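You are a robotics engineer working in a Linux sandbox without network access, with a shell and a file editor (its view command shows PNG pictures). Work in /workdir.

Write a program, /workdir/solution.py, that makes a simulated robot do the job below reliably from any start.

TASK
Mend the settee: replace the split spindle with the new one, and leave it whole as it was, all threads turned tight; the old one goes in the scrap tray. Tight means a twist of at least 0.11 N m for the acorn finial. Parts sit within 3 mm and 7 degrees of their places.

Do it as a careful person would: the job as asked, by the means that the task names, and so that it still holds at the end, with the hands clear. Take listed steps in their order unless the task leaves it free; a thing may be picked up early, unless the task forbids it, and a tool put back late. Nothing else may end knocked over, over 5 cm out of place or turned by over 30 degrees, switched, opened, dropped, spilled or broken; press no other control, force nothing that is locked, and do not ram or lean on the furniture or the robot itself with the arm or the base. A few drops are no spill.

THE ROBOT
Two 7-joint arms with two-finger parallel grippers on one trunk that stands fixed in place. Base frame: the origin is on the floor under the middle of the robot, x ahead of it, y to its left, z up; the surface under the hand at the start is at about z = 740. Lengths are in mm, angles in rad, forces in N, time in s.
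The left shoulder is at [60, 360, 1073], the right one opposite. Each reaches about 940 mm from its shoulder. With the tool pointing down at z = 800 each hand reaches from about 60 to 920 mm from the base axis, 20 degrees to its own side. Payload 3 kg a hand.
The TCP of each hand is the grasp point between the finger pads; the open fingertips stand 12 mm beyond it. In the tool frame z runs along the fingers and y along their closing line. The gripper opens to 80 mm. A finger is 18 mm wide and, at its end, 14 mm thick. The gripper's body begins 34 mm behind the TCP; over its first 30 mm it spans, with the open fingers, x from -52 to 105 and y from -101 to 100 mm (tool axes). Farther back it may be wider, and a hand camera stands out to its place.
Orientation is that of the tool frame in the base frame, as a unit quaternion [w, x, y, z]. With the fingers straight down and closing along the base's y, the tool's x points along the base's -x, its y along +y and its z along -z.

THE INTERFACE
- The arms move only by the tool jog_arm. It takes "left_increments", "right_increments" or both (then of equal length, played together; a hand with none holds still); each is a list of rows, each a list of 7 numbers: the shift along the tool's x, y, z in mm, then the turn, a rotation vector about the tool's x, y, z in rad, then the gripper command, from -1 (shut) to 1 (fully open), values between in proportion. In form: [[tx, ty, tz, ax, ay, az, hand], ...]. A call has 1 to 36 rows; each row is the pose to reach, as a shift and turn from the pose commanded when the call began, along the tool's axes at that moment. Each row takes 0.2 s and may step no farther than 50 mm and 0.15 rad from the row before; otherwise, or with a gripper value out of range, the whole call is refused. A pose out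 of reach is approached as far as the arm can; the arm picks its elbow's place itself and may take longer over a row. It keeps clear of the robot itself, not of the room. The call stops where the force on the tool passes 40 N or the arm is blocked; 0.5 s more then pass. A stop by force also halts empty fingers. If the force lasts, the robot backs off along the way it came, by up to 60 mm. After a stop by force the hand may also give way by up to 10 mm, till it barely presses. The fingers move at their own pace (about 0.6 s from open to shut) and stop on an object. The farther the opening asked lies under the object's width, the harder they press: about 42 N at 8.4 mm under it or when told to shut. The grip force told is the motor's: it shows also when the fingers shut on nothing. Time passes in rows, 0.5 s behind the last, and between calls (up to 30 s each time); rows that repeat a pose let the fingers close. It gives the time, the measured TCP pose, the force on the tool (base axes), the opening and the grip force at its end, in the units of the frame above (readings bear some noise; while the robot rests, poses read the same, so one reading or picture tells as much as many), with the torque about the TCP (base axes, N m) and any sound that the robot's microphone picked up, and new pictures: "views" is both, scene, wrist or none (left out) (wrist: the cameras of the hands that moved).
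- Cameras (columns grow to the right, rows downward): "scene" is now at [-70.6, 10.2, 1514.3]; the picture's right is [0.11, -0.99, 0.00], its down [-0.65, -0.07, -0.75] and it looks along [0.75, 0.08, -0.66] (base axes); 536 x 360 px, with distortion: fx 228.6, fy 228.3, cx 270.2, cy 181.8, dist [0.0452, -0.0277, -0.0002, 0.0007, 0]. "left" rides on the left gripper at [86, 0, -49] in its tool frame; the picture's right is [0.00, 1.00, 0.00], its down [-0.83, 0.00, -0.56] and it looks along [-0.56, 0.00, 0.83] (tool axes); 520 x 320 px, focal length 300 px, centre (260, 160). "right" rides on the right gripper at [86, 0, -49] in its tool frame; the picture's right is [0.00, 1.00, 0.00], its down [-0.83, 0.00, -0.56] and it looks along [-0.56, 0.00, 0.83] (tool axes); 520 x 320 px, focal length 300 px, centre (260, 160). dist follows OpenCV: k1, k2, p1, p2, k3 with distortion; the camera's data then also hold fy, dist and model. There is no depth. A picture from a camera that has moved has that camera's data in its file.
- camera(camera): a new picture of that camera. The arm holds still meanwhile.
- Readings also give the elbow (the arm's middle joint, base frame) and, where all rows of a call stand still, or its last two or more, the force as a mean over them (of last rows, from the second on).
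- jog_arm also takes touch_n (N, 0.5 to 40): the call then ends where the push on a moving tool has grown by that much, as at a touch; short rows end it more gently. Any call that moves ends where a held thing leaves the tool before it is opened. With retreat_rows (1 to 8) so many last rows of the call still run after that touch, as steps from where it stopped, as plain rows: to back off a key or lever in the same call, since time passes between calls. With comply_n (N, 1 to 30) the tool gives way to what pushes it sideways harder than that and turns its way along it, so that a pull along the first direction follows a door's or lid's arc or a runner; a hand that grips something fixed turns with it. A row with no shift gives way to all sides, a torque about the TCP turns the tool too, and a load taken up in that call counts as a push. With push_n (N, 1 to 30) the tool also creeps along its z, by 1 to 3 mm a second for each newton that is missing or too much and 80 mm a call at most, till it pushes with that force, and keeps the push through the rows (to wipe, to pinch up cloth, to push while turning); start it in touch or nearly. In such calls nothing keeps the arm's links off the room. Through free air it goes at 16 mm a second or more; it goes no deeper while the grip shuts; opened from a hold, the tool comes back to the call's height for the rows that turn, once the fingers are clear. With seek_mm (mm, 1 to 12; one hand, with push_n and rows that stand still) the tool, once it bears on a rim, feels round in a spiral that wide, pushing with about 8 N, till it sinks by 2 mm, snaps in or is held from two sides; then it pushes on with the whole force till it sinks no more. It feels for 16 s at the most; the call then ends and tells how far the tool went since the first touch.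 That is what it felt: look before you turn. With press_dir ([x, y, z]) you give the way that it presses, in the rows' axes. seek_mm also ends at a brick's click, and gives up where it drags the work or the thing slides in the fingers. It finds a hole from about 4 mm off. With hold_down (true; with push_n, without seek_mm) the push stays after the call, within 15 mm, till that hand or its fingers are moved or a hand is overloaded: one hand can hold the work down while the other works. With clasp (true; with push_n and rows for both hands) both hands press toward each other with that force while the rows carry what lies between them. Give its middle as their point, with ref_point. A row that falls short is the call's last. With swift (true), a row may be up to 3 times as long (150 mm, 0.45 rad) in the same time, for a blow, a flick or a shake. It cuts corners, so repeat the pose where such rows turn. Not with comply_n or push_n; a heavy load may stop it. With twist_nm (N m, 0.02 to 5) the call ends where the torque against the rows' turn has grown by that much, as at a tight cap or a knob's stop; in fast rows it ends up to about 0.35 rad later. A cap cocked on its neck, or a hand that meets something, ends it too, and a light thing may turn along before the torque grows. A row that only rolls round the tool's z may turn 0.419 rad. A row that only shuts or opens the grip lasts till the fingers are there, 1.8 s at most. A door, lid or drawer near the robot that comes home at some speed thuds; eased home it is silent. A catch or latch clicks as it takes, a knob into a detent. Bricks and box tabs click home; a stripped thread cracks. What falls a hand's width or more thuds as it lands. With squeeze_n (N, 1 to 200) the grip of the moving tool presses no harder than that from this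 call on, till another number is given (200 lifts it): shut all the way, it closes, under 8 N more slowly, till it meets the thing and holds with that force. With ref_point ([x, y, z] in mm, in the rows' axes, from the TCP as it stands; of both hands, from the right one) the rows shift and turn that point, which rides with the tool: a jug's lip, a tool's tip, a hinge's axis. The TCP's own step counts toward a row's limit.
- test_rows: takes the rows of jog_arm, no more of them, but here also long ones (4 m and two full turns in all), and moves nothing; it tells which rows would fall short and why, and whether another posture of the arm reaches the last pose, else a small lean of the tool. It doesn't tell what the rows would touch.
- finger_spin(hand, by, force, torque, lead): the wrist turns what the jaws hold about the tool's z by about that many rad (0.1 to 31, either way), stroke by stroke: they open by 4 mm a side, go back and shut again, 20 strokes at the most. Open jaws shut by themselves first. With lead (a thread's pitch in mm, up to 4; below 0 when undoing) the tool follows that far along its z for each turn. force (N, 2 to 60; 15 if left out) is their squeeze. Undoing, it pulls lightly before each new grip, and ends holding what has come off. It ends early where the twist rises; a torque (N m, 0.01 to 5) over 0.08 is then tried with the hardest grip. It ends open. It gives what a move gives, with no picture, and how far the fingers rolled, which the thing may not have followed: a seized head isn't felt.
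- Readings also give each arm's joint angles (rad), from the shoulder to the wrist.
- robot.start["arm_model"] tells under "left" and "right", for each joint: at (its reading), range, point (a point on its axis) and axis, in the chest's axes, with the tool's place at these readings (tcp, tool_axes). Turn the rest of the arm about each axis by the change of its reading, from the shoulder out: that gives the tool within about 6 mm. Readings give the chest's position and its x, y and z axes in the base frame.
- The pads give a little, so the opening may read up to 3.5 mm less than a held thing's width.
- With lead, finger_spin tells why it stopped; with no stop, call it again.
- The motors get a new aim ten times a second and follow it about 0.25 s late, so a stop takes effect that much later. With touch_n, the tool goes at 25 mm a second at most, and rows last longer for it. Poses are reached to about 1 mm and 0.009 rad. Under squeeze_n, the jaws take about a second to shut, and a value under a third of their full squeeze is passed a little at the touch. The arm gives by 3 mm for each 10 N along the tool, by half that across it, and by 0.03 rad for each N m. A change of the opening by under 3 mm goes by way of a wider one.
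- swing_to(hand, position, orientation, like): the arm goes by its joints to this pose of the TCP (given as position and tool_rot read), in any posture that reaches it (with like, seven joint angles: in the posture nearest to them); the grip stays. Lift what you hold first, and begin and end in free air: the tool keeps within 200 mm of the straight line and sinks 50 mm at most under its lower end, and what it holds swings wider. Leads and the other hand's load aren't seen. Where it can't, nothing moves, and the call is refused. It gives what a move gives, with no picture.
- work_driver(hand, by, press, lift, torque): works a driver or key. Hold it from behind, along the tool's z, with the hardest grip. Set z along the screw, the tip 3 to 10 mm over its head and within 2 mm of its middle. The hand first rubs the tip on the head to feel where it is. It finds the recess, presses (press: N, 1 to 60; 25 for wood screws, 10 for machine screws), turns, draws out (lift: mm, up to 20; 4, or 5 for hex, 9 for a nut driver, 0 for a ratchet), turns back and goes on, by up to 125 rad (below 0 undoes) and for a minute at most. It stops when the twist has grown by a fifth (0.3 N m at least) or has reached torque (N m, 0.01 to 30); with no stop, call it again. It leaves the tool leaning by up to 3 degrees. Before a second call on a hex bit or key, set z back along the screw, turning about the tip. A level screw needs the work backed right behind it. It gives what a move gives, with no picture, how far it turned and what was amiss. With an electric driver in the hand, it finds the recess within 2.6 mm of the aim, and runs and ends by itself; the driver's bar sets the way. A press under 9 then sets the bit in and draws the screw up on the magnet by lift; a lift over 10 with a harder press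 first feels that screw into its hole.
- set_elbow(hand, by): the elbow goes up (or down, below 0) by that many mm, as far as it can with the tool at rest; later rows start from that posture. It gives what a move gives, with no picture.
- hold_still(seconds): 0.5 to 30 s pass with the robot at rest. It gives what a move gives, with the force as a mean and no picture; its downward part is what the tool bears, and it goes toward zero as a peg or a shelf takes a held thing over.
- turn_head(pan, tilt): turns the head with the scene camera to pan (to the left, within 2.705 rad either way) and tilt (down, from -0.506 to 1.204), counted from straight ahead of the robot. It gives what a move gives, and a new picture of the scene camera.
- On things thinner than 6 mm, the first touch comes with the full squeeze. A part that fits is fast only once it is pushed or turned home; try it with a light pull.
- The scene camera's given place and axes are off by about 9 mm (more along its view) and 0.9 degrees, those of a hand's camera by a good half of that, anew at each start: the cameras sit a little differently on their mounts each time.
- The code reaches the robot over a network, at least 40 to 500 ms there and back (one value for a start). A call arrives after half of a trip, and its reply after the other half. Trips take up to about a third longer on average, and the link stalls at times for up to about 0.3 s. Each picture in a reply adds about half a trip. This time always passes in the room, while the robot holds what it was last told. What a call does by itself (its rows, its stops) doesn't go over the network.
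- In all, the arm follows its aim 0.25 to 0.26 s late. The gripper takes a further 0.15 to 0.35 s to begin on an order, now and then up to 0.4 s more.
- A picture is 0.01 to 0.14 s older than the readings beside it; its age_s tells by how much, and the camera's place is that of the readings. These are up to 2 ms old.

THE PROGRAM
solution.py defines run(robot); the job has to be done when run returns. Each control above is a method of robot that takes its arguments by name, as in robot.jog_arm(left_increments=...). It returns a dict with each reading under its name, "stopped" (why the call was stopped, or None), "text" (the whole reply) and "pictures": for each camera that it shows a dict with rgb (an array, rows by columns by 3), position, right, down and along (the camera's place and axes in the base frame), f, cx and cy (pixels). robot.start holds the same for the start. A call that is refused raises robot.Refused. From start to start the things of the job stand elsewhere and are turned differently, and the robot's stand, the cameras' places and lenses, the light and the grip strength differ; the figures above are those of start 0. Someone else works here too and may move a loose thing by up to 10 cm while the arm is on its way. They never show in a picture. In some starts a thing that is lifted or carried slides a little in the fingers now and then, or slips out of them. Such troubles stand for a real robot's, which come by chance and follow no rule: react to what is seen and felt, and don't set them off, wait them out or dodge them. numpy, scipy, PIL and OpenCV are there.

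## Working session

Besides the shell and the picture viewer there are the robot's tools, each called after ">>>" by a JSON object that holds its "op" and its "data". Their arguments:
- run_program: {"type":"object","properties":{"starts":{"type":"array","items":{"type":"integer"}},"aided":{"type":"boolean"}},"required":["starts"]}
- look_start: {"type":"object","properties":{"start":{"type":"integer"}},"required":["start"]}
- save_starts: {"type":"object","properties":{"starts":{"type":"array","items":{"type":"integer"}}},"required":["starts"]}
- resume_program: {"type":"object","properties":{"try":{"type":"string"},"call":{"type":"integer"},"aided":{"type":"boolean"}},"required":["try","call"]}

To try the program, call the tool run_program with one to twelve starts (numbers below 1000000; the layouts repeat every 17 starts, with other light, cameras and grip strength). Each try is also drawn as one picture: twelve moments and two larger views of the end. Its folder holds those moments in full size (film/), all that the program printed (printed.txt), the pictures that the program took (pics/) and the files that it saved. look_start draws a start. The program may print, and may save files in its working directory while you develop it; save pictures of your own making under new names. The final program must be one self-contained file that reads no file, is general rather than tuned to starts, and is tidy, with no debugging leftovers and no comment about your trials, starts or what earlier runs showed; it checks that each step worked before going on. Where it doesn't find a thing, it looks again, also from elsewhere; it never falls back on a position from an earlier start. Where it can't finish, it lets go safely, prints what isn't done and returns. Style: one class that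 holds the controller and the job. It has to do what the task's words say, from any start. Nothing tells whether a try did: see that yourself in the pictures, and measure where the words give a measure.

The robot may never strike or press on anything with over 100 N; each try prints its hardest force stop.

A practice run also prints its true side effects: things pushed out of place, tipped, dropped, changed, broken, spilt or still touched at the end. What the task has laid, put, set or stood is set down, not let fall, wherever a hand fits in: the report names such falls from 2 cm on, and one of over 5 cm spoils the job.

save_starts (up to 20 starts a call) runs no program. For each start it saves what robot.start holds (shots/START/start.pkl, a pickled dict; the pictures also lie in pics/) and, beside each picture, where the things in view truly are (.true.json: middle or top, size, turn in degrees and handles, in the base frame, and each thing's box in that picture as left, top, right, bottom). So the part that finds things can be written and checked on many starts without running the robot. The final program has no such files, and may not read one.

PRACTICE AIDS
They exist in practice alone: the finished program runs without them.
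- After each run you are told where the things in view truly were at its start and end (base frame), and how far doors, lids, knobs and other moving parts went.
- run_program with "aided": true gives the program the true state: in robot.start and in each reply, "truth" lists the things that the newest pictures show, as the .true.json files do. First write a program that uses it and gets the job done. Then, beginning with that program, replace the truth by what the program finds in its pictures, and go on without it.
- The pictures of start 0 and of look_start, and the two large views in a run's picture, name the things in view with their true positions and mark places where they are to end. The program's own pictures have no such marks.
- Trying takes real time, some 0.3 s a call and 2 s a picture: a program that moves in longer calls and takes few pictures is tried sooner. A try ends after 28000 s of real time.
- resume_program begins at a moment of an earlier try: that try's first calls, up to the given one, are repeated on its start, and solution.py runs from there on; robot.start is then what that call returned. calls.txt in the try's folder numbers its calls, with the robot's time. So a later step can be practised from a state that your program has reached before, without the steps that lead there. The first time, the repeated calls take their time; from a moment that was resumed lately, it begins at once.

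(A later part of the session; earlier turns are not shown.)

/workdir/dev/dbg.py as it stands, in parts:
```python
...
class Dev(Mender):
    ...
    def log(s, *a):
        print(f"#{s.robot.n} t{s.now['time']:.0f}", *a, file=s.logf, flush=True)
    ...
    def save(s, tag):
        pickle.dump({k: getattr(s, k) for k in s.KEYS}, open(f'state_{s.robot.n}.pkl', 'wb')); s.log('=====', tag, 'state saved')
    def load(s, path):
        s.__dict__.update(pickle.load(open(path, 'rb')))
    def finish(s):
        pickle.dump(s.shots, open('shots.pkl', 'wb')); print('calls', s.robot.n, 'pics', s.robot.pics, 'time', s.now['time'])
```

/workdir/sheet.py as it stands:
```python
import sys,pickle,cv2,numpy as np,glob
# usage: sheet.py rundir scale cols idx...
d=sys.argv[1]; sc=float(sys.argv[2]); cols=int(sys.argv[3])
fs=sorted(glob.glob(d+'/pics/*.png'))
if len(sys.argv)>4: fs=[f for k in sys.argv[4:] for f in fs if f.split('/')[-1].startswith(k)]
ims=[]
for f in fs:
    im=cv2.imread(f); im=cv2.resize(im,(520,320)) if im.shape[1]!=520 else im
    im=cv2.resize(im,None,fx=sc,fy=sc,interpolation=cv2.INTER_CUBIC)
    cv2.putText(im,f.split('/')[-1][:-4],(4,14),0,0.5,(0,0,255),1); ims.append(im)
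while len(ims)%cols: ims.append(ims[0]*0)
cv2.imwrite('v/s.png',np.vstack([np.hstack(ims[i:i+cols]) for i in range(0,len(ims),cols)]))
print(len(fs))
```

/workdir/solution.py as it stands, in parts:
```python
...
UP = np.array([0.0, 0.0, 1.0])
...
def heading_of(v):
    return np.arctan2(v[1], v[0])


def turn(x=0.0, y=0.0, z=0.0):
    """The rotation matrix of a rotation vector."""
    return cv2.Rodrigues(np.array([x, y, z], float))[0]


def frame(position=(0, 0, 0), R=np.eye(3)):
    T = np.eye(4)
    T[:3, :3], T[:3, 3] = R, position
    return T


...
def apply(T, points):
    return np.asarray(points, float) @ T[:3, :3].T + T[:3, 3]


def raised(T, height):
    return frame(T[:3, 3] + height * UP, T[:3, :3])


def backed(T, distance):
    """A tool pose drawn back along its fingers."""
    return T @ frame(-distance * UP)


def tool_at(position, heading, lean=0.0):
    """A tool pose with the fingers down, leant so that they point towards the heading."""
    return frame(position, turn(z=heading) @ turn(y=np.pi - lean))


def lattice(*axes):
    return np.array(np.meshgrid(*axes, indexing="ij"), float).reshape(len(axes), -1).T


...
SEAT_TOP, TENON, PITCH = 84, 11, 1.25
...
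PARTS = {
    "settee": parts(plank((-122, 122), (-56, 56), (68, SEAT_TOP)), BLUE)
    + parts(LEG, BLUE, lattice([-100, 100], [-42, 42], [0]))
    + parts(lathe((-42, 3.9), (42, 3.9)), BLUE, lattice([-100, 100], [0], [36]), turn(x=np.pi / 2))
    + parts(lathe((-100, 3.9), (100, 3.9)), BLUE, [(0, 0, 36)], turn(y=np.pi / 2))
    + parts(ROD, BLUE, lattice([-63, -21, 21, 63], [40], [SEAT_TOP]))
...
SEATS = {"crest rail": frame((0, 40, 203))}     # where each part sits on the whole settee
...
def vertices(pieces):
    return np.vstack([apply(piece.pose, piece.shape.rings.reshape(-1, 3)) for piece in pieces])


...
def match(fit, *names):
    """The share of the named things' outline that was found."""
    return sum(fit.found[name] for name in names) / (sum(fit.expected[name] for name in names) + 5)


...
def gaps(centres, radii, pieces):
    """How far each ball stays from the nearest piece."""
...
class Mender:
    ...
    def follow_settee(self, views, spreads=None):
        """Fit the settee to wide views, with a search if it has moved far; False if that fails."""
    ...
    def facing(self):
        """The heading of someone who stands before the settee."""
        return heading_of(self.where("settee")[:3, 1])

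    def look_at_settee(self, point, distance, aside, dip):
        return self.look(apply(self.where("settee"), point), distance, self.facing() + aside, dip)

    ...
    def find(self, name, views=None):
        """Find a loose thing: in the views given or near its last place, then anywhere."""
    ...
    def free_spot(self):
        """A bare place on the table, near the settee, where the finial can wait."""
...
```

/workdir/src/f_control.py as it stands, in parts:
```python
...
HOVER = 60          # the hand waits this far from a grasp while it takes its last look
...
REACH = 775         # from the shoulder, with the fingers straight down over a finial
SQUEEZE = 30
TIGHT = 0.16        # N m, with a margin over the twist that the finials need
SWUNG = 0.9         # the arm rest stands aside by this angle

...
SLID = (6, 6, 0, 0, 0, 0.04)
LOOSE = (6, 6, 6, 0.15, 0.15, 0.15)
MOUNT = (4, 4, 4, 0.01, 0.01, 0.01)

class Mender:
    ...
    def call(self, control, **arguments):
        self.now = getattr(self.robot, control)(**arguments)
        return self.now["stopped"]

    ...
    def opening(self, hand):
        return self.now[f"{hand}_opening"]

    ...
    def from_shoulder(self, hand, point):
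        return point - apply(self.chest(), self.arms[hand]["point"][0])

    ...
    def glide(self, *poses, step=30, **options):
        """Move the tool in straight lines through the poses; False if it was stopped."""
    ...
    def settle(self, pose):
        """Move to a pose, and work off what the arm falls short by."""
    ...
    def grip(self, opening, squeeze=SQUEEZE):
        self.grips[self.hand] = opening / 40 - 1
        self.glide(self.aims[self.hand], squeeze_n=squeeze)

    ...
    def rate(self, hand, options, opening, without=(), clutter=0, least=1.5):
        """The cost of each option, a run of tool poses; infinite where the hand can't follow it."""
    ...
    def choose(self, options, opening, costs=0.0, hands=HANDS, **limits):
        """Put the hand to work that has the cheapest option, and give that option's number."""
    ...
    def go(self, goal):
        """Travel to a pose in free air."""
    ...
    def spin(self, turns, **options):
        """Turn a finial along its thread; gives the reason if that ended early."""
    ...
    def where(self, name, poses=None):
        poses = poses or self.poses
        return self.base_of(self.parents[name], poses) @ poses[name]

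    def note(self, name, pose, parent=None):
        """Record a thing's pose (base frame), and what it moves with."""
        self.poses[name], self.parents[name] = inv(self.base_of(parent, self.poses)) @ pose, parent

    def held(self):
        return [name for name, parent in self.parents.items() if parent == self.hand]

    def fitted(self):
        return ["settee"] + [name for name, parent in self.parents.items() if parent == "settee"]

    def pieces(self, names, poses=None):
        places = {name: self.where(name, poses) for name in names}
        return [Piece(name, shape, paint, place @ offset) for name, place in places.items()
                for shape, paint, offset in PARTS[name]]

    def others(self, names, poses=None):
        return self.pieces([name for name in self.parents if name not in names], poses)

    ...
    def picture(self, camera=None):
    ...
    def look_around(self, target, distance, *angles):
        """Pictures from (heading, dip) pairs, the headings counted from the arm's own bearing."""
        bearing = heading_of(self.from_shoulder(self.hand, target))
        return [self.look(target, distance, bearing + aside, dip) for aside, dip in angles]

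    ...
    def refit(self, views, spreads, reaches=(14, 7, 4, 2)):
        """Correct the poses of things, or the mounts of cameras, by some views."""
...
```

```bash
cd /workdir; cat runs/016_start0/log.txt runs/016_start3/log.txt | cut -c1-330; python3 sheet.py runs/016_start3 0.7 4 00[1-9] 01 02 03 04
```

```text
#5 t6 search 3v blue 0.7s [(1.14, [656.0, 88.0, 740.0])]
#11 t17 refit 3v 0.6s settee 0.51 | settee [667.8  90.2 744.4] r[  0.    0.  -58.4] m0.57/567 | left camera [ 6.3 -4.6 -6.1] r[-0.1 -0.  -0.4] m0.00/0
#11 t17 search 3v blue 0.2s [(1.33, [676.0, 88.0, 740.0])]
#11 t17 refit 3v 0.5s settee 0.98 | settee [683.4  82.5 739.4] r[  0.    0.  -59.1] m0.98/556 | left camera [0.1 3.  6.6] r[-0.2 -0.6  0.2] m0.00/0
#22 t39 refit 3v 0.5s settee 0.98 | settee [682.8  81.5 740.6] r[  0.    0.  -59.4] m0.99/893 | right camera [-0.5 -1.9  6.8] r[-0.2  0.3 -0.3] m0.00/0
#26 t44 refit 10v 1.7s settee 0.96 | settee [683.   81.9 739.5] r[  0.    0.  -59.3] m0.97/3182 | left camera [0.1 3.2 6.5] r[-0.1 -0.7  0.3] m0.00/0 | right camera [-1.1 -2.1  8. ] r[-0.2  0.4 -0.3] m0.00/0
#26 t44 blueness left spindle 1.0
#26 t44 blueness right spindle 0.07
#26 t44 search 10v dark 3.9s [(0.54, [688.0, -144.0, 739.0]), (0.3, [696.0, -272.0, 739.0]), (0.25, [752.0, 520.0, 739.0])]
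#28 t53 search 1v dark 0.0s [(0.66, [690.0, -150.0, 739.0])]
#28 t53 search 10v blue 0.7s [(0.86, [644.0, 332.0, 761.0]), (0.58, [902.0, 242.0, 761.0]), (0.52, [908.0, 116.0, 761.0])]
#29 t57 route 2 legs 0.1s
#32 t60 route 2 legs 0.1s
#35 t64 search 2v blue 0.0s [(0.84, [640.0, 328.0, 769.0])]
#35 t64 refit 2v 0.1s settee 0.96 | new spindle [642.8 327.4 773.7] r[0. 0. 0.] m0.94/130
#35 t64 ===== survey state saved
#35 t64 route 2 legs 0.0s
#38 t72 swing posture off 0.15552608577295166 [0.5122049005139634, 0.10693522471418378, 0.0014739142270483406, 1.7752351146899108, 0.09614646501347057, 1.4667141887551205, 0.41742831367769523] [0.365, 0.11, 0.157, 1.775, 0.082, 1.466, 0.429]
#41 t74 spots [[510.9190511945867, -5.41063887469123, 739.4512022174858], [510.9190511945867, -25.41063887469123, 739.4512022174858], [490.9190511945867, 14.58936112530877, 739.4512022174858]]
#5 t6 search 3v blue 0.7s [(1.05, [416.0, 40.0, 740.0])]
#11 t15 refit 3v 0.5s settee 0.91 | settee [413.3  25.  738.6] r[ -0.   -0.  -95.3] m0.86/444 | left camera [0.8 4.3 0.1] r[-0.2  0.1  0.2] m0.00/0
#13 t18 route 2 legs 0.0s
#16 t23 route 2 legs 0.2s
#24 t38 refit 3v 0.5s settee 0.99 | settee [411.9  24.3 739.5] r[ -0.   -0.  -95.9] m0.99/505 | right camera [ 1.3  3.3 -2.5] r[-0.5  0.3  0.2] m0.00/0
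#28 t45 refit 10v 1.8s settee 0.99 | settee [412.2  24.4 738.5] r[ -0.   -0.  -96.1] m0.99/2275 | left camera [2.  4.8 0.6] r[-0.1 -0.2  0.8] m0.00/0 | right camera [ 1.5  2.8 -1.4] r[-0.6  0.2  0.3] m0.00/0
#28 t45 blueness left spindle 1.0
#28 t45 blueness right spindle 0.1
#28 t45 search 10v dark 4.3s [(0.51, [664.0, -112.0, 739.0]), (0.34, [704.0, -192.0, 739.0]), (0.32, [664.0, 496.0, 739.0])]
#28 t45 route 2 legs 0.0s
#31 t55 search 1v dark 0.0s [(0.73, [668.0, -116.0, 739.0])]
#31 t55 search 10v blue 0.6s [(0.8, [680.0, -22.0, 761.0]), (0.59, [860.0, 164.0, 761.0]), (0.53, [902.0, 476.0, 761.0])]
#35 t63 search 2v blue 0.0s [(0.94, [672.0, -22.0, 773.0])]
#35 t63 refit 2v 0.2s settee 0.00 | new spindle [674.8 -20.8 772.9] r[0. 0. 0.] m0.92/158
#35 t63 ===== survey state saved
#39 t68 spots [[442.31831186199247, -242.36871562537388, 738.5137011614195], [422.31831186199247, -242.36871562537388, 738.5137011614195], [402.31831186199247, -242.36871562537388, 738.5137011614195]]
14
```

View /workdir/v/s.png

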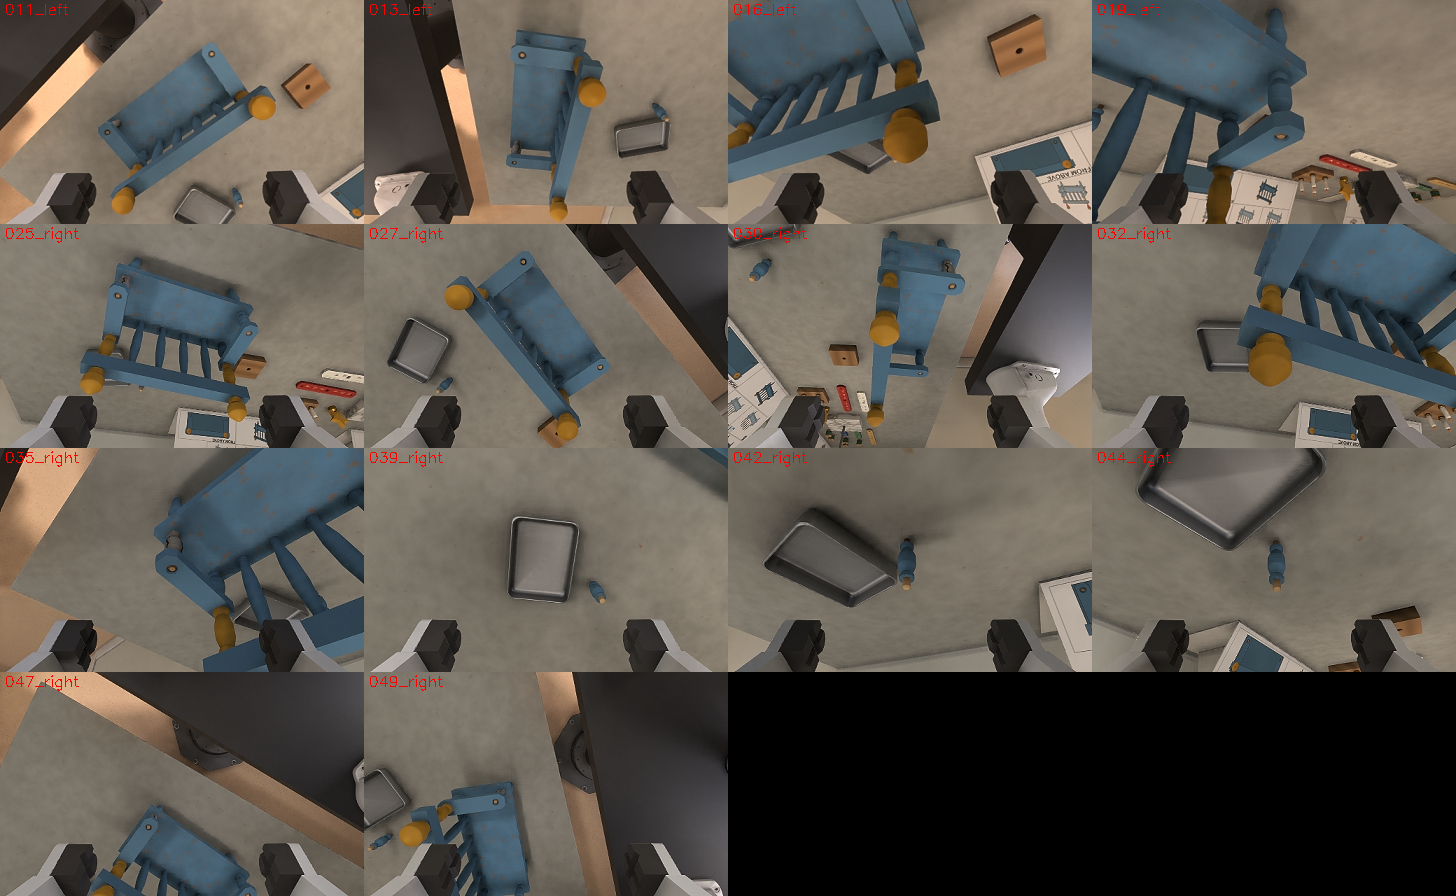

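```bash
cd /workdir; cat > src/h_handle.py <<'E'
    def review(self):
        """Look the settee over, and bring the places of its movable parts up to date."""
        views = [self.look_at_settee((30 * self.sign, 0, 130), 340, 0.2 * self.sign, 0.85)]
        if not self.follow_settee(views):
            views = self.look_around(self.where("settee")[:3, 3], 520, (-0.4, 1.0), (0.4, 1.3))
            if not self.follow_settee(views):
                raise RuntimeError("the settee is not to be found")
        views.append(self.look_at_settee((105 * self.sign, -10, 160), 220, 0.8 * self.sign, 0.45))
        play = {"settee": SLID, "crest rail": (0, 0, 3, 0, 0.03, 0), self.bobbin: RISEN,
                self.arm_rest: (0.3, 0.3, 2, 0.06, 0.06, 0.1), self.finial: RISEN,
                self.far_finial: RISEN, "new spindle": (0.5, 0.5, 3, 0.02, 0.02, 0)}
        fit = self.refit(views, {name: play[name] for name in play if name in self.fitted()})
        if match(fit, "settee", "crest rail") < 0.6:
            raise RuntimeError("the settee has moved")
        return views, fit

    def astray(self, name, point=(0, 0, 0)):
        """How far a point of a fitted part is from its proper place, in the settee's axes."""
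        seat = SEATS.get(name, self.socket)
        return apply(self.poses[name], point) - apply(seat, point)

    # ------------------------------------------------------------------------ handling

    def pick_grasp(self, name, poses, opening, costs=0.0, **limits):
        """Choose among tool poses on a thing; gives the best one in the thing's own frame."""
        runs = [[backed(pose, distance) for distance in (HOVER, 30, 0)] for pose in poses]
        number = self.choose(runs, opening, costs, without=[name], **limits)
        return inv(self.where(name)) @ poses[number]

    def reach_for(self, name, grasp, opening):
        """Bring the open fingers round a thing, with a last look at it on the way."""
        self.grip(opening)
        self.go(backed(self.where(name) @ grasp, HOVER))
        mover = self.parents[name] or name
        fit = self.refit([self.picture()], {mover: SLID if mover == "settee" else (6, 6, 0, 0, 0, 0)})
        if min(match(fit, mover), match(fit, name) + 0.15) < 0.55:
            raise RuntimeError(f"the {name} is not where it was")
        pose = self.where(name) @ grasp
        self.settle(backed(pose, 35))
        if not self.glide(pose, touch_n=5):
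            raise RuntimeError(f"the fingers met something on their way to the {name}")

    def take(self, name, width, squeeze=SQUEEZE):
        """Shut the fingers on a thing; it is centred between them."""
        self.grip(0, squeeze)
        if not width - 4.5 < self.opening(self.hand) < width + 2:
            raise RuntimeError(f"the fingers did not close on the {name}")
        self.note(name, self.where(name), self.hand)

    def carry(self, *poses, **options):
        """Glide with a thing in the fingers, and make sure that it is still there."""
        arrived = self.glide(*poses, **options)
        self.check_hold()
        return arrived

    def check_hold(self):
        if self.opening(self.hand) < 9:
            raise RuntimeError(f"the {self.held()[0]} slipped out of the fingers")

    def let_go(self, name, opening, parent=None):
        self.note(name, self.where(name), parent)
        self.grip(opening)
        self.glide(backed(self.aims[self.hand], HOVER))

    def upright_over(self, name, place, heading):
        """The tool pose that holds a thing upright at a place, with the hand on a heading."""
        grasp = inv(self.poses[name])
        return frame(place, turn(z=heading + np.pi / 2 - heading_of(grasp[:3, 1]))) @ grasp

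    def see_in_hand(self, name, spreads=None):
        """Measure how the held thing sits in the fingers, and with it what else is asked for."""
        self.check_hold()
        self.poses[name][1, 3] = 0
        view = self.picture()
        return view, self.refit([view], {name: (2, 0.3, 2, 0, 0.03, 0), **(spreads or {})})

    def stand(self, name, spots):
        """Stand the held thing upright on one of some spots of the table."""
        height = -min(shape.low[2] for shape, _, _ in PARTS[name])
        aims = [(spot + height * UP, heading) for spot in spots for heading in COMPASS]
        runs = [[raised(self.upright_over(name, *aim), up) for up in (HOVER, 0)] for aim in aims]
        number = self.choose(runs, 48, np.arange(len(aims)) * 0.003, [self.hand], without=[name])
        self.go(runs[number][0])
        self.see_in_hand(name)
        pose = self.upright_over(name, *aims[number])
        if not self.carry(raised(pose, 8), touch_n=3):
            raise RuntimeError("something is in the way on the table")
        if self.carry(raised(pose, -6), step=2, touch_n=2.5):
            raise RuntimeError("the table was not felt")
        self.let_go(name, 48)

    def aim_at(self, name, seat, height, headings):
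        """Hold a thing upright over its seat on the settee, by sight; gives the pose that seats it."""
        def seated(heading):
            return self.upright_over(name, apply(self.where("settee"), seat[:3, 3]), heading)

        runs = [[raised(seated(heading), up) for up in (HOVER, 25, 0)] for heading in headings]
        number = self.choose(runs, 44, hands=[self.hand], without=[name])
        self.go(runs[number][0])
        for up in (HOVER, height):
            self.settle(raised(seated(headings[number]), up))
            _, fit = self.see_in_hand(name, {"settee": SLID})
            if match(fit, "settee", "crest rail") < 0.55:
                raise RuntimeError("the settee is not where it was")
        return seated(headings[number])

    def move_settee(self, move):
        """Lift the settee a little by its crest rail, and shift it by a motion of the table plane."""
        poses = [self.where("crest rail") @ tool_at((0, 0, 4), heading, lean)
                 for heading in (0, np.pi) for lean in (0, 0.2, 0.4)]
        grasp = self.pick_grasp("crest rail", poses, 44, 0.3 * np.array([0, 1, 2, 0, 1, 2]))
        self.reach_for("crest rail", grasp, 44)
        self.grip(0, 200)
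        if not 17 < self.opening(self.hand) < 24:
            raise RuntimeError("the fingers did not close on the crest rail")
        start, tool = self.aims[self.hand], self.tool(self.hand)
        self.glide(raised(start, 5), raised(move @ start, 5), move @ start, step=4)
        self.note("settee", self.tool(self.hand) @ inv(tool) @ self.where("settee"))
        place = self.where("settee")
        self.note("settee", frame((*place[:2, 3], self.table), turn(z=heading_of(place[:3, 0]))))
        self.grip(44)
        self.glide(backed(self.aims[self.hand], HOVER))
        self.review()

    def reach_for_finial(self, name):
        poses = [tool_at(self.where(name)[:3, 3], heading) for heading in COMPASS]
        self.reach_for(name, self.pick_grasp(name, poses, 48), 48)

    def leave_finial(self, name):
        """Draw back from a finial that was turned, and see how high it stands on its post."""
        drift = self.tool(self.hand)[:3, 3] - apply(self.where("settee"), SEATS[name][:3, 3])
        self.note("settee", frame(drift * (1, 1, 0)) @ self.where("settee"))
        self.note(name, self.where("settee") @ raised(SEATS[name], drift[2]), "settee")
        self.grip(48)
        self.glide(backed(self.aims[self.hand], HOVER))
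        self.go(tool_at(self.aims[self.hand][:3, 3], self.facing()))
        fit = self.refit([self.picture()], {"settee": SLID, name: RISEN})
        if match(fit, name) < 0.5:
            raise RuntimeError(f"the {name} is not on its post")
        return self.astray(name)[2]

    def arm_rest_at(self, swing, lift=None, tilt=None):
        """A pose of the arm rest on its post; by default, one that passes over the spindle's tip."""
        lift = np.interp(swing, (0.35, 0.5), (10.5, 4)) if lift is None else lift
        tilt = np.interp(swing, (0.35, 0.5), (0.044, 0)) if tilt is None else tilt
        return self.where("settee") @ raised(SEATS[self.arm_rest], lift) @ frame(
            R=turn(z=self.sign * swing) @ turn(x=-tilt))

    def swing(self):
        return self.sign * heading_of(self.poses[self.arm_rest][:3, 0])

    def swing_arm_rest(self, goal):
        """Take the arm rest, lift it and swing it round its post; gives the grasp on it."""
        def path():
            return [self.arm_rest_at(first, tilt=0), *map(self.arm_rest_at, np.linspace(first, goal, 10))]

        first = self.swing()
        grasps = [tool_at((0, -70, 7), np.pi / 2, lean) for lean in (0.21, 0.14, 0.3, 0.42)]
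        runs = [[backed(self.where(self.arm_rest) @ grasp, HOVER)] + [pose @ grasp for pose in path()]
                for grasp in grasps]
        grasp = grasps[self.choose(runs, 44, 0.1 * np.arange(4), without=[self.arm_rest])]
        self.reach_for(self.arm_rest, grasp, 44)
        self.settle(self.where(self.arm_rest) @ grasp)
        self.take(self.arm_rest, 26, 200)
        if not self.carry(*[pose @ grasp for pose in path()], step=4, touch_n=9):
            raise RuntimeError("the arm rest is stuck")
        self.poses[self.bobbin] = raised(SEATS[self.bobbin], 10.5 * (goal == 0))
        self.poses["crest rail"] = raised(SEATS["crest rail"], 5) @ frame(R=turn(y=-0.04 * self.sign))
        return grasp

E
cat > src/i_steps.py <<'E'
    # ------------------------------------------------------------------------ the steps

    def bring_near(self):
        """If a finial is out of reach from above, shift the settee by as little as will do."""
        def farthest(place):
            return max(min(norm(self.from_shoulder(hand, apply(place, SEATS[name][:3, 3]))[:2])
                           for hand in HANDS) for name in (self.finial, self.far_finial))

        place = self.where("settee")
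        if farthest(place) <= REACH:
            return
        corners = lattice([-125, -60, 0, 60, 125], [-56, 0, 56], [10, 70])
        moves = [frame(place[:3, 3] + (x, y, 0), turn(z=a) @ place[:3, :3]) @ inv(place)
                 for x, y, a in lattice(range(-80, 1, 4), range(-40, 41, 8), np.arange(-3, 4) * 0.05)]
        moves.sort(key=lambda move: norm(apply(move @ place, corners) - apply(place, corners)))
        around = self.others(self.fitted())
        for move in moves:
            if (farthest(move @ place) < REACH - 10
                    and gaps(apply(move @ place, corners), 0, around).min() > 15):
                self.detour = move if self.detour is None else move @ self.detour
                self.move_settee(move)
                break
        if farthest(self.where("settee")) > REACH:
            raise RuntimeError("a finial is still out of reach")

    def ease_far_finial(self):
        """Two turns of play at this end let the crest rail tilt."""
        self.reach_for_finial(self.far_finial)
        self.spin(min(self.astray(self.far_finial)[2] / PITCH - 2, -0.5))
        if self.leave_finial(self.far_finial) < 1.4:
            raise RuntimeError("it did not come loose")

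    def take_finial_off(self):
        if self.parents[self.finial] is None:
            return
        spots = self.free_spot()
        if not self.held():
            self.reach_for_finial(self.finial)
            start = self.tool(self.hand)
            self.spin(-8)
            if self.grips[self.hand] > -1:
                self.leave_finial(self.finial)
                raise RuntimeError("it did not come off")
            tool = self.tool(self.hand)
            self.note("settee", frame((tool - start)[:3, 3] * (1, 1, 0)) @ self.where("settee"))
            self.note(self.finial, frame(tool[:3, 3]), self.hand)
            if not self.carry(raised(tool, 12), touch_n=3, squeeze_n=SQUEEZE):
                self.leave_finial(self.finial)
                raise RuntimeError("it still hangs on its thread")
            self.carry(raised(tool, 45))
        self.stand(self.finial, spots)

    def swing_arm_rest_out(self):
        self.review()
        if self.swing() < SWUNG - 0.15:
            grasp = self.swing_arm_rest(SWUNG)
            self.carry(self.arm_rest_at(SWUNG, 0) @ grasp, step=2, touch_n=4)
            self.let_go(self.arm_rest, 44, "settee")
            _, fit = self.review()
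            if match(fit, self.arm_rest) < 0.5 or self.swing() < SWUNG - 0.15:
                raise RuntimeError("it does not stand aside")

    def scrap_split_spindle(self):
        name = "split spindle"
        if self.parents[name] == "settee":
            poses = [tool_at(apply(self.where(name), 6 * UP), self.facing() + aside, lean)
                     for aside, lean in lattice(np.arange(-4, 5) * 0.25, [0.45, 0.6, 0.3])]
            costs = np.tile([0, 0.1, 0.4], 9)
            self.reach_for(name, self.pick_grasp(name, poses, 36, costs), 36)
            self.take(name, 19)
            if not self.carry(raised(self.aims[self.hand], 16), touch_n=5):
                raise RuntimeError("it does not come out")
            self.carry(raised(self.aims[self.hand], 44))
        self.lay_in_tray(name)

    def lay_in_tray(self, name):
        def laid(heading, lean):
            pose = tool_at((0, 0, 0), heading, lean)
            body = vertices([piece._replace(pose=pose @ inv(self.tool(self.hand)) @ piece.pose)
                             for piece in self.pieces([name])])
            floor = apply(self.where("scrap tray"), 4.5 * UP)
            return frame(floor - (*body.mean(0)[:2], body[:, 2].min())) @ pose

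        self.find("scrap tray", quick=True)
        ways = lattice(COMPASS, np.arange(-4, 3) * 0.15)
        runs = [[raised(laid(*way), up) for up in (HOVER + 20, 0)] for way in ways]
        steep = np.array([abs((run[1] @ self.poses[name])[2, 2]) for run in runs])
        number = self.choose(runs, 34, 12 * np.maximum(steep - 0.5, 0), [self.hand], without=[name], least=5)
        self.go(runs[number][0])
        self.check_hold()
        pose = runs[number][1]
        self.carry(raised(pose, 35))
        self.carry(raised(pose, -2), touch_n=2)
        if self.tool(self.hand)[2, 3] > pose[2, 3] + 8:
            raise RuntimeError("something is in the way at the tray")
        self.note(name, self.where(name))
        self.grip(34)
        self.glide(raised(self.aims[self.hand], HOVER + 20))

    def fit_new_spindle(self):
        name, asides = "new spindle", np.arange(-5, 6) * 0.25
        if not self.held():
            leans = (0.3, 0.45, 0.6, 0.15)
            place, socket = (apply(T, 6 * UP) for T in (self.where(name), self.where("settee") @ self.socket))
            best = {(hand, lean): sum(
                self.rate(hand, [[backed(pose, HOVER), pose] for pose in poses], 36, [name]).min()
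                for poses in ([tool_at(place, heading, lean) for heading in COMPASS],
                              [tool_at(socket, self.facing() + aside, lean) for aside in asides]))
                + 0.15 * rank for hand in HANDS for rank, lean in enumerate(leans)}
            hand, lean = min(best, key=best.get)
            poses = [tool_at(place, heading, lean) for heading in COMPASS]
            self.reach_for(name, self.pick_grasp(name, poses, 36, hands=[hand]), 36)
            self.take(name, 19)
            self.carry(raised(self.aims[self.hand], HOVER + 20))
        pose = self.aim_at(name, self.socket, TENON + 10, self.facing() + asides)
        self.settle(raised(pose, TENON + 4))
        self.carry(raised(pose, -3), step=2, touch_n=4)
        if self.tool(self.hand)[2, 3] > pose[2, 3] + 3:
            raise RuntimeError("its tenon did not go into the seat")
        self.let_go(name, 36, "settee")
        self.poses[name] = self.socket.copy()
        _, fit = self.review()

    def swing_arm_rest_home(self):
        grasp = self.swing_arm_rest(0)
        self.see_in_hand(self.arm_rest, {"settee": SLID, "new spindle": (0.5, 0.5, 0, 0.02, 0.02, 0)})
        grasp = inv(self.poses[self.arm_rest])
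        self.settle(self.arm_rest_at(0) @ grasp)
        self.carry(self.arm_rest_at(0, tilt=0) @ grasp, self.arm_rest_at(0, -2, 0) @ grasp, step=2, touch_n=6)
        self.let_go(self.arm_rest, 44, "settee")
        self.poses[self.bobbin] = SEATS[self.bobbin].copy()
        self.review()
        if norm(self.astray(self.arm_rest, (0, -80, 0))) > 2.5:
            raise RuntimeError("it does not sit on the spindle")

    def press_rail_down(self):
        end = np.array([105 * self.sign, 0, 0])
        if self.astray("crest rail", end)[2] > 1.2:
            poses = [self.where("crest rail") @ tool_at((78 * self.sign, 0, 27), heading, lean)
                     for heading in (0, np.pi) for lean in (0, -0.2, 0.2)]
            grasp = self.pick_grasp("crest rail", poses, 0, 0.5 * np.array([0, 1, 1, 0, 1, 1]))
            self.reach_for("crest rail", grasp, 0)
            above = self.aims[self.hand]
            self.glide(raised(above, -20), step=3, touch_n=10)
            self.glide(raised(above, 45))
            self.poses["crest rail"] = SEATS["crest rail"].copy()
            self.grip(48)
            self.review()
            if self.astray("crest rail", end)[2] > 2:
                raise RuntimeError("it stays up")

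    def put_finial_on(self):
        name = self.finial
        if self.parents[name] == "settee":
            self.reach_for_finial(name)
        else:
            if not self.held():
                post = self.where("settee") @ SEATS[name]
                hands = [hand for hand in HANDS if norm(self.from_shoulder(hand, post[:3, 3])[:2]) < REACH + 8]
                poses = [tool_at(self.where(name)[:3, 3], heading) for heading in COMPASS]
                self.reach_for(name, self.pick_grasp(name, poses, 48, hands=hands), 48)
                self.take(name, 28)
                self.carry(raised(self.aims[self.hand], HOVER))
            pose = self.aim_at(name, SEATS[name], 22, self.facing() + np.arange(-3, 4) * 0.3)
            self.settle(raised(pose, 12))
            if self.carry(pose, step=2, touch_n=4):
                raise RuntimeError("the post was not felt")
            self.note(name, self.where(name), "settee")
        self.turn_tight(name)

    def turn_tight(self, name):
        stopped = self.spin(9, torque=TIGHT)
        if self.leave_finial(name) > 1.5 or "torque" not in (stopped or ""):
            raise RuntimeError("it is not screwed home")

    def tighten_far_finial(self):
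        self.review()
        self.reach_for_finial(self.far_finial)
        self.turn_tight(self.far_finial)

    def put_settee_back(self):
        if self.detour is not None:
            self.move_settee(inv(self.detour))
            self.detour = None

    def inspect(self):
        self.review()

    def steps(self):
        return [("find the parts", self.survey),
                ("bring the settee within reach", self.bring_near),
                ("ease the far finial", self.ease_far_finial),
                ("take the near finial off", self.take_finial_off),
                ("swing the arm rest aside", self.swing_arm_rest_out),
                ("put the split spindle in the scrap tray", self.scrap_split_spindle),
                ("fit the new spindle", self.fit_new_spindle),
                ("put the arm rest back", self.swing_arm_rest_home),
                ("press the crest rail down", self.press_rail_down),
                ("screw the near finial on", self.put_finial_on),
                ("tighten the far finial", self.tighten_far_finial),
                ("put the settee back", self.put_settee_back),
                ("check the settee", self.inspect)]
E
python3 - <<'E'
s=open('/workdir/src/f_control.py').read()
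s=s.replace('''LOOSE = (6, 6, 6, 0.15, 0.15, 0.15)
''','''RISEN = (0, 0, 3, 0, 0, 0)
''').replace('''SWUNG = 0.9 ''','''COMPASS = np.arange(16) * np.pi / 8
SWUNG = 0.9 ''')
open('/workdir/src/f_control.py','w').write(s)
s=open('/workdir/src/i_steps.py').read()
s=s.replace('''        self.find("scrap tray", quick=True)
''','')
open('/workdir/src/i_steps.py','w').write(s)
E
cat > dev/r_steps.py <<'E'
def run(robot):
    m = Dev(robot)
    try:
        if RESUME: m.load(RESUME)
        for text, step in m.steps()[FIRST:LAST]:
            step(); m.save(text)
    except Exception: print(traceback.format_exc()[-900:]); m.log(traceback.format_exc()[-300:])
    m.finish()
E
cat > b.sh <<'E'
#!/bin/bash
# b.sh runner [python assignments]
cd /workdir; r=$1; shift
{ cat src/*.py dev/dbg.py dev/$r.py; echo "RESUME=None;FIRST=0;LAST=99"; for a in "$@"; do echo "$a"; done; } > solution.py
python3 -c "import solution" && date
E
chmod +x b.sh; ./b.sh r_steps
```

```text
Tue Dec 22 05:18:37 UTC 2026
```

>>> {"op": "run_program", "data": {"starts": [4], "aided": true}}

```text
start 4: the program ran to its end; ended at 218 s after 62 calls; force stops 0; side effects: doll finial is still touched; picture: runs/017_start4/film.png
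truly, at the start (base frame, mm): settee seat middle [477.0, 6.0, 851.0], turned -90.0 degrees; long back rod middle [517.0, 68.0, 878.0], turned -90.0 degrees; long back rod middle [517.0, 26.0, 878.0], turned -90.0 degrees; long back rod middle [516.0, -16.0, 878.0], turned -90.0 degrees; long back rod middle [516.0, -58.0, 878.0], turned -90.0 degrees; spindle middle [437.0, 111.0, 847.0], turned -90.0 degrees; spindle middle [687.0, 78.0, 774.0], turned 32.0 degrees; arm rest middle [477.0, 111.0, 876.0], turned -90.0 degrees; post bobbin middle [517.0, 110.0, 907.0], turned -90.0 degrees; arm rest middle [476.0, -99.0, 876.0], turned -90.0 degrees; post bobbin middle [516.0, -100.0, 907.0], turned -90.0 degrees; crest rail middle [516.0, 5.0, 943.0], turned -90.0 degrees; acorn finial middle [517.0, 110.0, 972.0], turned -90.0 degrees; acorn finial middle [516.0, -100.0, 972.0], turned -90.0 degrees; split spindle middle [436.0, -99.0, 847.0], turned -90.0 degrees; doll scrap tray top [693.0, -96.0, 744.0], turned -31.0 degrees
truly, at the end (base frame, mm): settee seat middle [476.0, 5.0, 851.0], turned -90.0 degrees; long back rod middle [515.0, 68.0, 878.0], turned -90.0 degrees; long back rod middle [516.0, 26.0, 878.0], turned -90.0 degrees; long back rod middle [516.0, -16.0, 878.0], turned -90.0 degrees; long back rod middle [516.0, -58.0, 878.0], turned -90.0 degrees; spindle middle [435.0, 110.0, 847.0], turned -90.0 degrees; spindle middle [687.0, 78.0, 774.0], turned 32.0 degrees; arm rest middle [475.0, 110.0, 876.0], turned -90.0 degrees; post bobbin middle [515.0, 110.0, 907.0], turned -90.0 degrees; arm rest middle [476.0, -100.0, 876.0], turned -90.0 degrees; post bobbin middle [516.0, -100.0, 907.0], turned -90.0 degrees; crest rail middle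 [516.0, 5.0, 943.0], turned -90.0 degrees; acorn finial middle [515.0, 110.0, 974.0], turned -91.0 degrees; acorn finial middle [516.0, -100.0, 974.0], turned -148.0 degrees; split spindle middle [436.0, -101.0, 847.0], turned -90.0 degrees; doll scrap tray top [693.0, -96.0, 744.0], turned -31.0 degrees
3, in take_finial_off
    self.spin(-8)
    ~~~~~~~~~^^^^
  File "solution.py", line 681, in spin
    stopped = self.call("finger_spin", hand=self.hand, force=25,
                        by=float(np.copysign(min(left, 31), turns)),
                        lead=float(np.copysign(PITCH, turns)), **options)
  File "solution.py", line 1337, in call
    try: st = super().call(control, **a)
              ~~~~~~~~~~~~^^^^^^^^^^^^^^
  File "solution.py", line 538, in call
    self.now = getattr(self.robot, control)(**arguments)
               ~~~~~~~~~~~~~~~~~~~~~~~~~~~~^^^^^^^^^^^^^
  File "solution.py", line 1325, in g
    out = f(**a)
    return self._answer()
           ~~~~~~~~~~~~^^
Refused: the controller broke the call off; the robot may have moved

calls 62 pics 21 time 160.2
```

```bash
cd /workdir; tail -n +9 runs/017_start4/log.txt | cut -c1-300; tail -5 runs/017_start4/calls.txt; ls runs/017_start4; wc -l solution.py
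```

```text
#28 t42 search 10v dark 6.4s [(0.43, [696.0, -96.0, 739.0]), (0.32, [688.0, 496.0, 739.0]), (0.31, [816.0, 416.0, 739.0])]
#28 t42 route 2 legs 0.2s
#31 t55 search 1v dark 0.0s [(0.69, [694.0, -96.0, 739.0])]
#31 t55 search 10v blue 0.9s [(0.81, [692.0, 80.0, 761.0]), (0.54, [872.0, 248.0, 761.0]), (0.52, [866.0, 116.0, 761.0])]
#35 t60 search 2v blue 0.0s [(0.87, [684.0, 72.0, 777.0])]
#35 t60 refit 2v 0.2s settee 0.94 | new spindle [686.8  78.2 773.2] r[0. 0. 0.] m0.96/153
#35 t60 ===== find the parts state saved
#35 t60 ===== bring the settee within reach state saved
#36 t62 route 2 legs 0.0s
#39 t64 refit 1v 0.2s settee 0.97 | settee [475.8   5.3 739.1] r[ -0.   -0.  -90.5] m0.91/48
#44 t70 jog_arm right [517.3, 108.8, 973.3] F [-0.2, -0.2, 0.3] T [0.02, -0.01, 0.0] op 48.1   []
#45 t143 finger_spin right [514.7, 111.2, 976.5] F [-0.2, 0.1, 0.3] T [0.01, 0.0, -0.02] op 42.0 -12.566  []
#49 t148 refit 1v 0.2s settee 0.98 | settee [476.3   5.6 739.1] r[  0.    0.  -89.2] m0.97/150 | left finial d[0.  0.  2.4] r[0. 0. 0.] m0.93/82
#49 t148 ===== ease the far finial state saved
#56 t154 refit 1v 0.3s settee 0.98 | settee [475.7   5.5 739.1] r[  0.    0.  -89.2] m0.97/139
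#61 t160 jog_arm right [516.6, -98.4, 972.3] F [-0.7, -0.3, -0.3] T [0.0, 0.0, -0.02] op 48.4   []
#62 t160 REFUSED finger_spin the controller broke the call off; the robot may have moved
#62 t160 py", line 1325, in g
    out = f(**a)
    return self._answer()
           ~~~~~~~~~~~~^^
Refused: the controller broke the call off; the robot may have moved

57 155.9 s jog_arm
58 156.7 s jog_arm
59 157.4 s jog_arm
60 158.2 s jog_arm
61 160.2 s jog_arm
calls.txt
film
film.png
log.txt
pics
printed.txt
shots.pkl
solution.py
state_35.pkl
state_49.pkl
1383 solution.py
```

View /workdir/runs/017_start4/film.png

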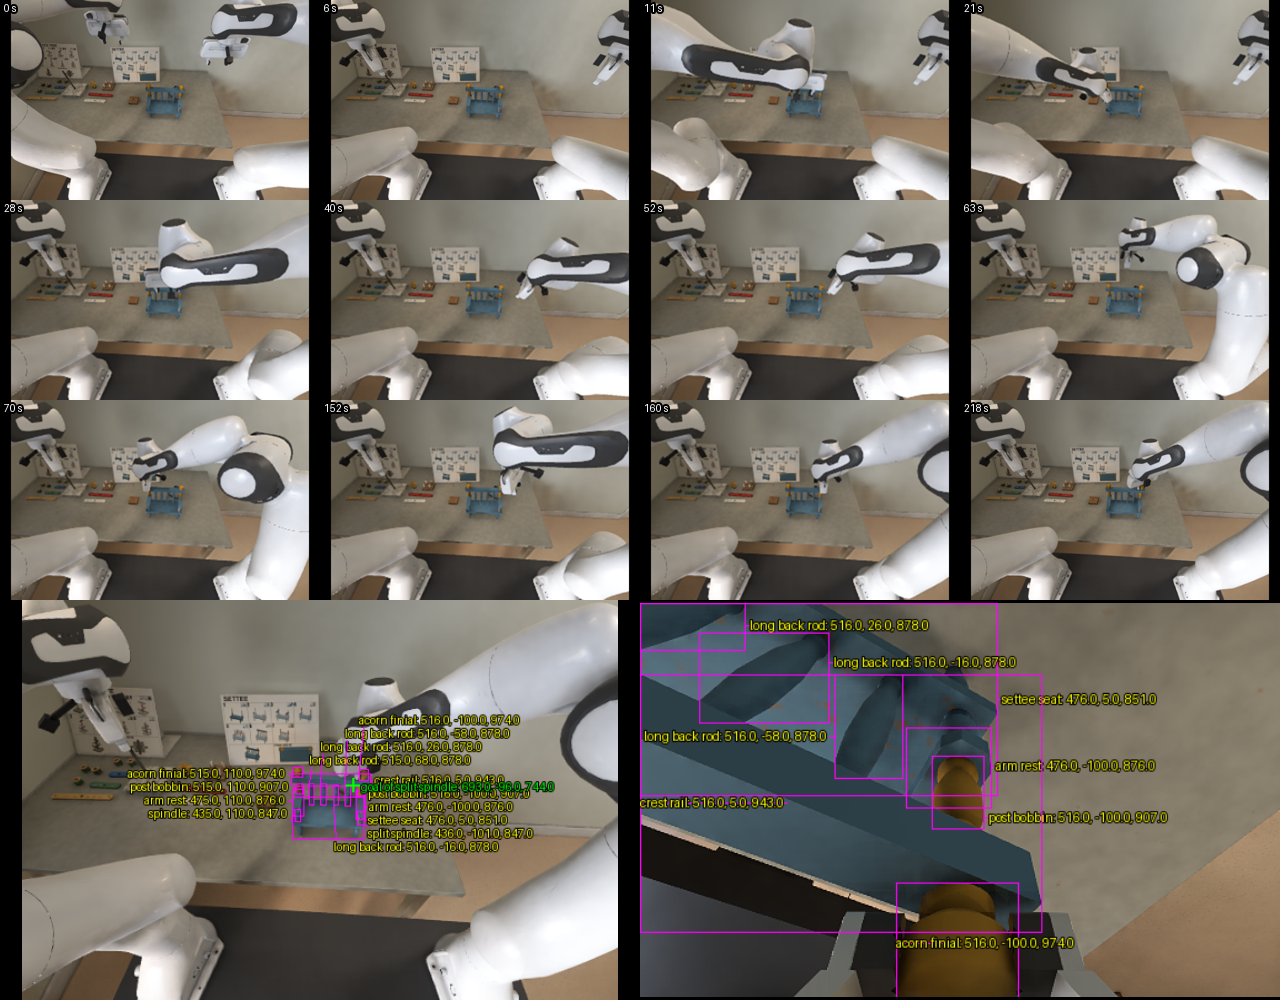

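```bash
cd /workdir; ls -l --time-style=full-iso runs/017_start4 runs/017_start4/pics/*.png | awk '{print $7,$9}' | tail -32; cat runs/017_start4/printed.txt | head -20; ls -l --time-style=full-iso runs/015_start4/pics/*.png | awk '{print $7,$9}' | tail -8; tail -12 runs/015_start4/calls.txt
```

```text
00:00:00.000000000 runs/017_start4/pics/006_right.png
00:00:00.000000000 runs/017_start4/pics/009_left.png
00:00:00.000000000 runs/017_start4/pics/011_left.png
00:00:00.000000000 runs/017_start4/pics/013_left.png
00:00:00.000000000 runs/017_start4/pics/016_left.png
00:00:00.000000000 runs/017_start4/pics/019_left.png
00:00:00.000000000 runs/017_start4/pics/024_right.png
00:00:00.000000000 runs/017_start4/pics/026_right.png
00:00:00.000000000 runs/017_start4/pics/029_right.png
00:00:00.000000000 runs/017_start4/pics/031_right.png
00:00:00.000000000 runs/017_start4/pics/035_right.png
00:00:00.000000000 runs/017_start4/pics/039_right.png
00:00:00.000000000 runs/017_start4/pics/042_right.png
00:00:00.000000000 runs/017_start4/pics/044_right.png
00:00:00.000000000 runs/017_start4/pics/049_right.png
00:00:00.000000000 runs/017_start4/pics/061_right.png
00:00:00.000000000 runs/017_start4/pics/063_right.png
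00:00:00.000000000 runs/017_start4/pics/066_right.png
00:00:00.000000000 runs/017_start4/pics/069_right.png
 
 
 
00:00:00.000000000 calls.txt
05:38:16.076083576 film
00:00:00.000000000 film.png
05:36:03.108089547 log.txt
05:27:51.940904545 pics
05:36:03.116089547 printed.txt
05:36:03.116089547 shots.pkl
05:19:07.832574854 solution.py
05:20:31.829253499 state_35.pkl
05:27:43.287829880 state_49.pkl
3, in take_finial_off
    self.spin(-8)
    ~~~~~~~~~^^^^
  File "solution.py", line 681, in spin
    stopped = self.call("finger_spin", hand=self.hand, force=25,
                        by=float(np.copysign(min(left, 31), turns)),
                        lead=float(np.copysign(PITCH, turns)), **options)
  File "solution.py", line 1337, in call
    try: st = super().call(control, **a)
              ~~~~~~~~~~~~^^^^^^^^^^^^^^
  File "solution.py", line 538, in call
    self.now = getattr(self.robot, control)(**arguments)
               ~~~~~~~~~~~~~~~~~~~~~~~~~~~~^^^^^^^^^^^^^
  File "solution.py", line 1325, in g
    out = f(**a)
    return self._answer()
           ~~~~~~~~~~~~^^
00:00:00.000000000 runs/015_start4/pics/075_right.png
00:00:00.000000000 runs/015_start4/pics/077_right.png
00:00:00.000000000 runs/015_start4/pics/080_right.png
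00:00:00.000000000 runs/015_start4/pics/083_right.png
00:00:00.000000000 runs/015_start4/pics/086_right.png
55 324.7 s jog_arm
56 325.4 s jog_arm
57 326.2 s jog_arm
58 326.3 s camera
59 328.4 s jog_arm
60 328.5 s camera
61 356.6 s finger_spin
62 356.7 s camera
63 421.0 s finger_spin
64 421.1 s camera
65 492.5 s finger_spin
66 492.6 s camera
```

```bash
cd /workdir; cat > dev/x1.py <<'E'
def run(robot):
    m = Dev(robot); h='right'; r=m.robot
    def J(tag,rows,**k):
        t=time.time(); t0=m.now['time']
        try: st=m.call('jog_arm',right_increments=[[float(v) for v in row] for row in rows],**k)
        except robot.Refused as e: print(tag,'refused',e); return
        n=m.now
        print(f"{tag}: real {time.time()-t:.1f} sim {n['time']-t0:.1f}",n[h+'_position'],'F',n[h+'_wrist_force'],'T',n[h+'_ft_torque'],'op',n[h+'_opening'],'q',n[h+'_joint angles'],(st or '')[:70],[l[:150] for l in n['text'].split('\n') if 'out of reach' in l or 'sound' in l],flush=True)
    def tr():
        r.camera(camera=h); print('   ',[(t['name'][:6],t['centre'],t['yaw']) for t in r.truth if t['name'] in('acorn finial','settee seat')])
    def roll(a,g,step,lead=0):
        n=int(abs(a)/step)+1
        return [[0,0,lead*a*k/n/6.283,0,0,a*k/n,g] for k in range(1,n+1)]
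    q7=m.now[h+'_joint angles'][6]; print(m.now[h+'_joint angles'])
    O=-0.05
    J('still',[[0,0,0,0,0,0,O]]*3)
    J('wind',roll(1.8-q7,O,0.41)); tr()
    J('shut',[[0,0,0,0,0,0,-1]],squeeze_n=25)
    J('still',[[0,0,0,0,0,0,-1]]*3)
    for i in range(5): J('slow',[[0,0,0,0,0,-0.06,-1]]*3)
    J('turn',roll(-4.8,-1,0.41,1.25)); tr()
    J('open',[[0,0,0,0,0,0,O]])
    J('back',roll(5.1,O,1.2),swift=True)
    J('shut',[[0,0,0,0,0,0,-1]],squeeze_n=200)
    J('turn',roll(-5.1,-1,1.2,1.25),swift=True); tr()
    J('open',[[0,0,0,0,0,0,O]])
    J('up',[[0,0,-40,0,0,0,O]])
    for i in range(3): J('still',[[0,0,0,0,0,0,O]]*5)
E
./b.sh x1
```

```text
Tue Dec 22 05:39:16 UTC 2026
```

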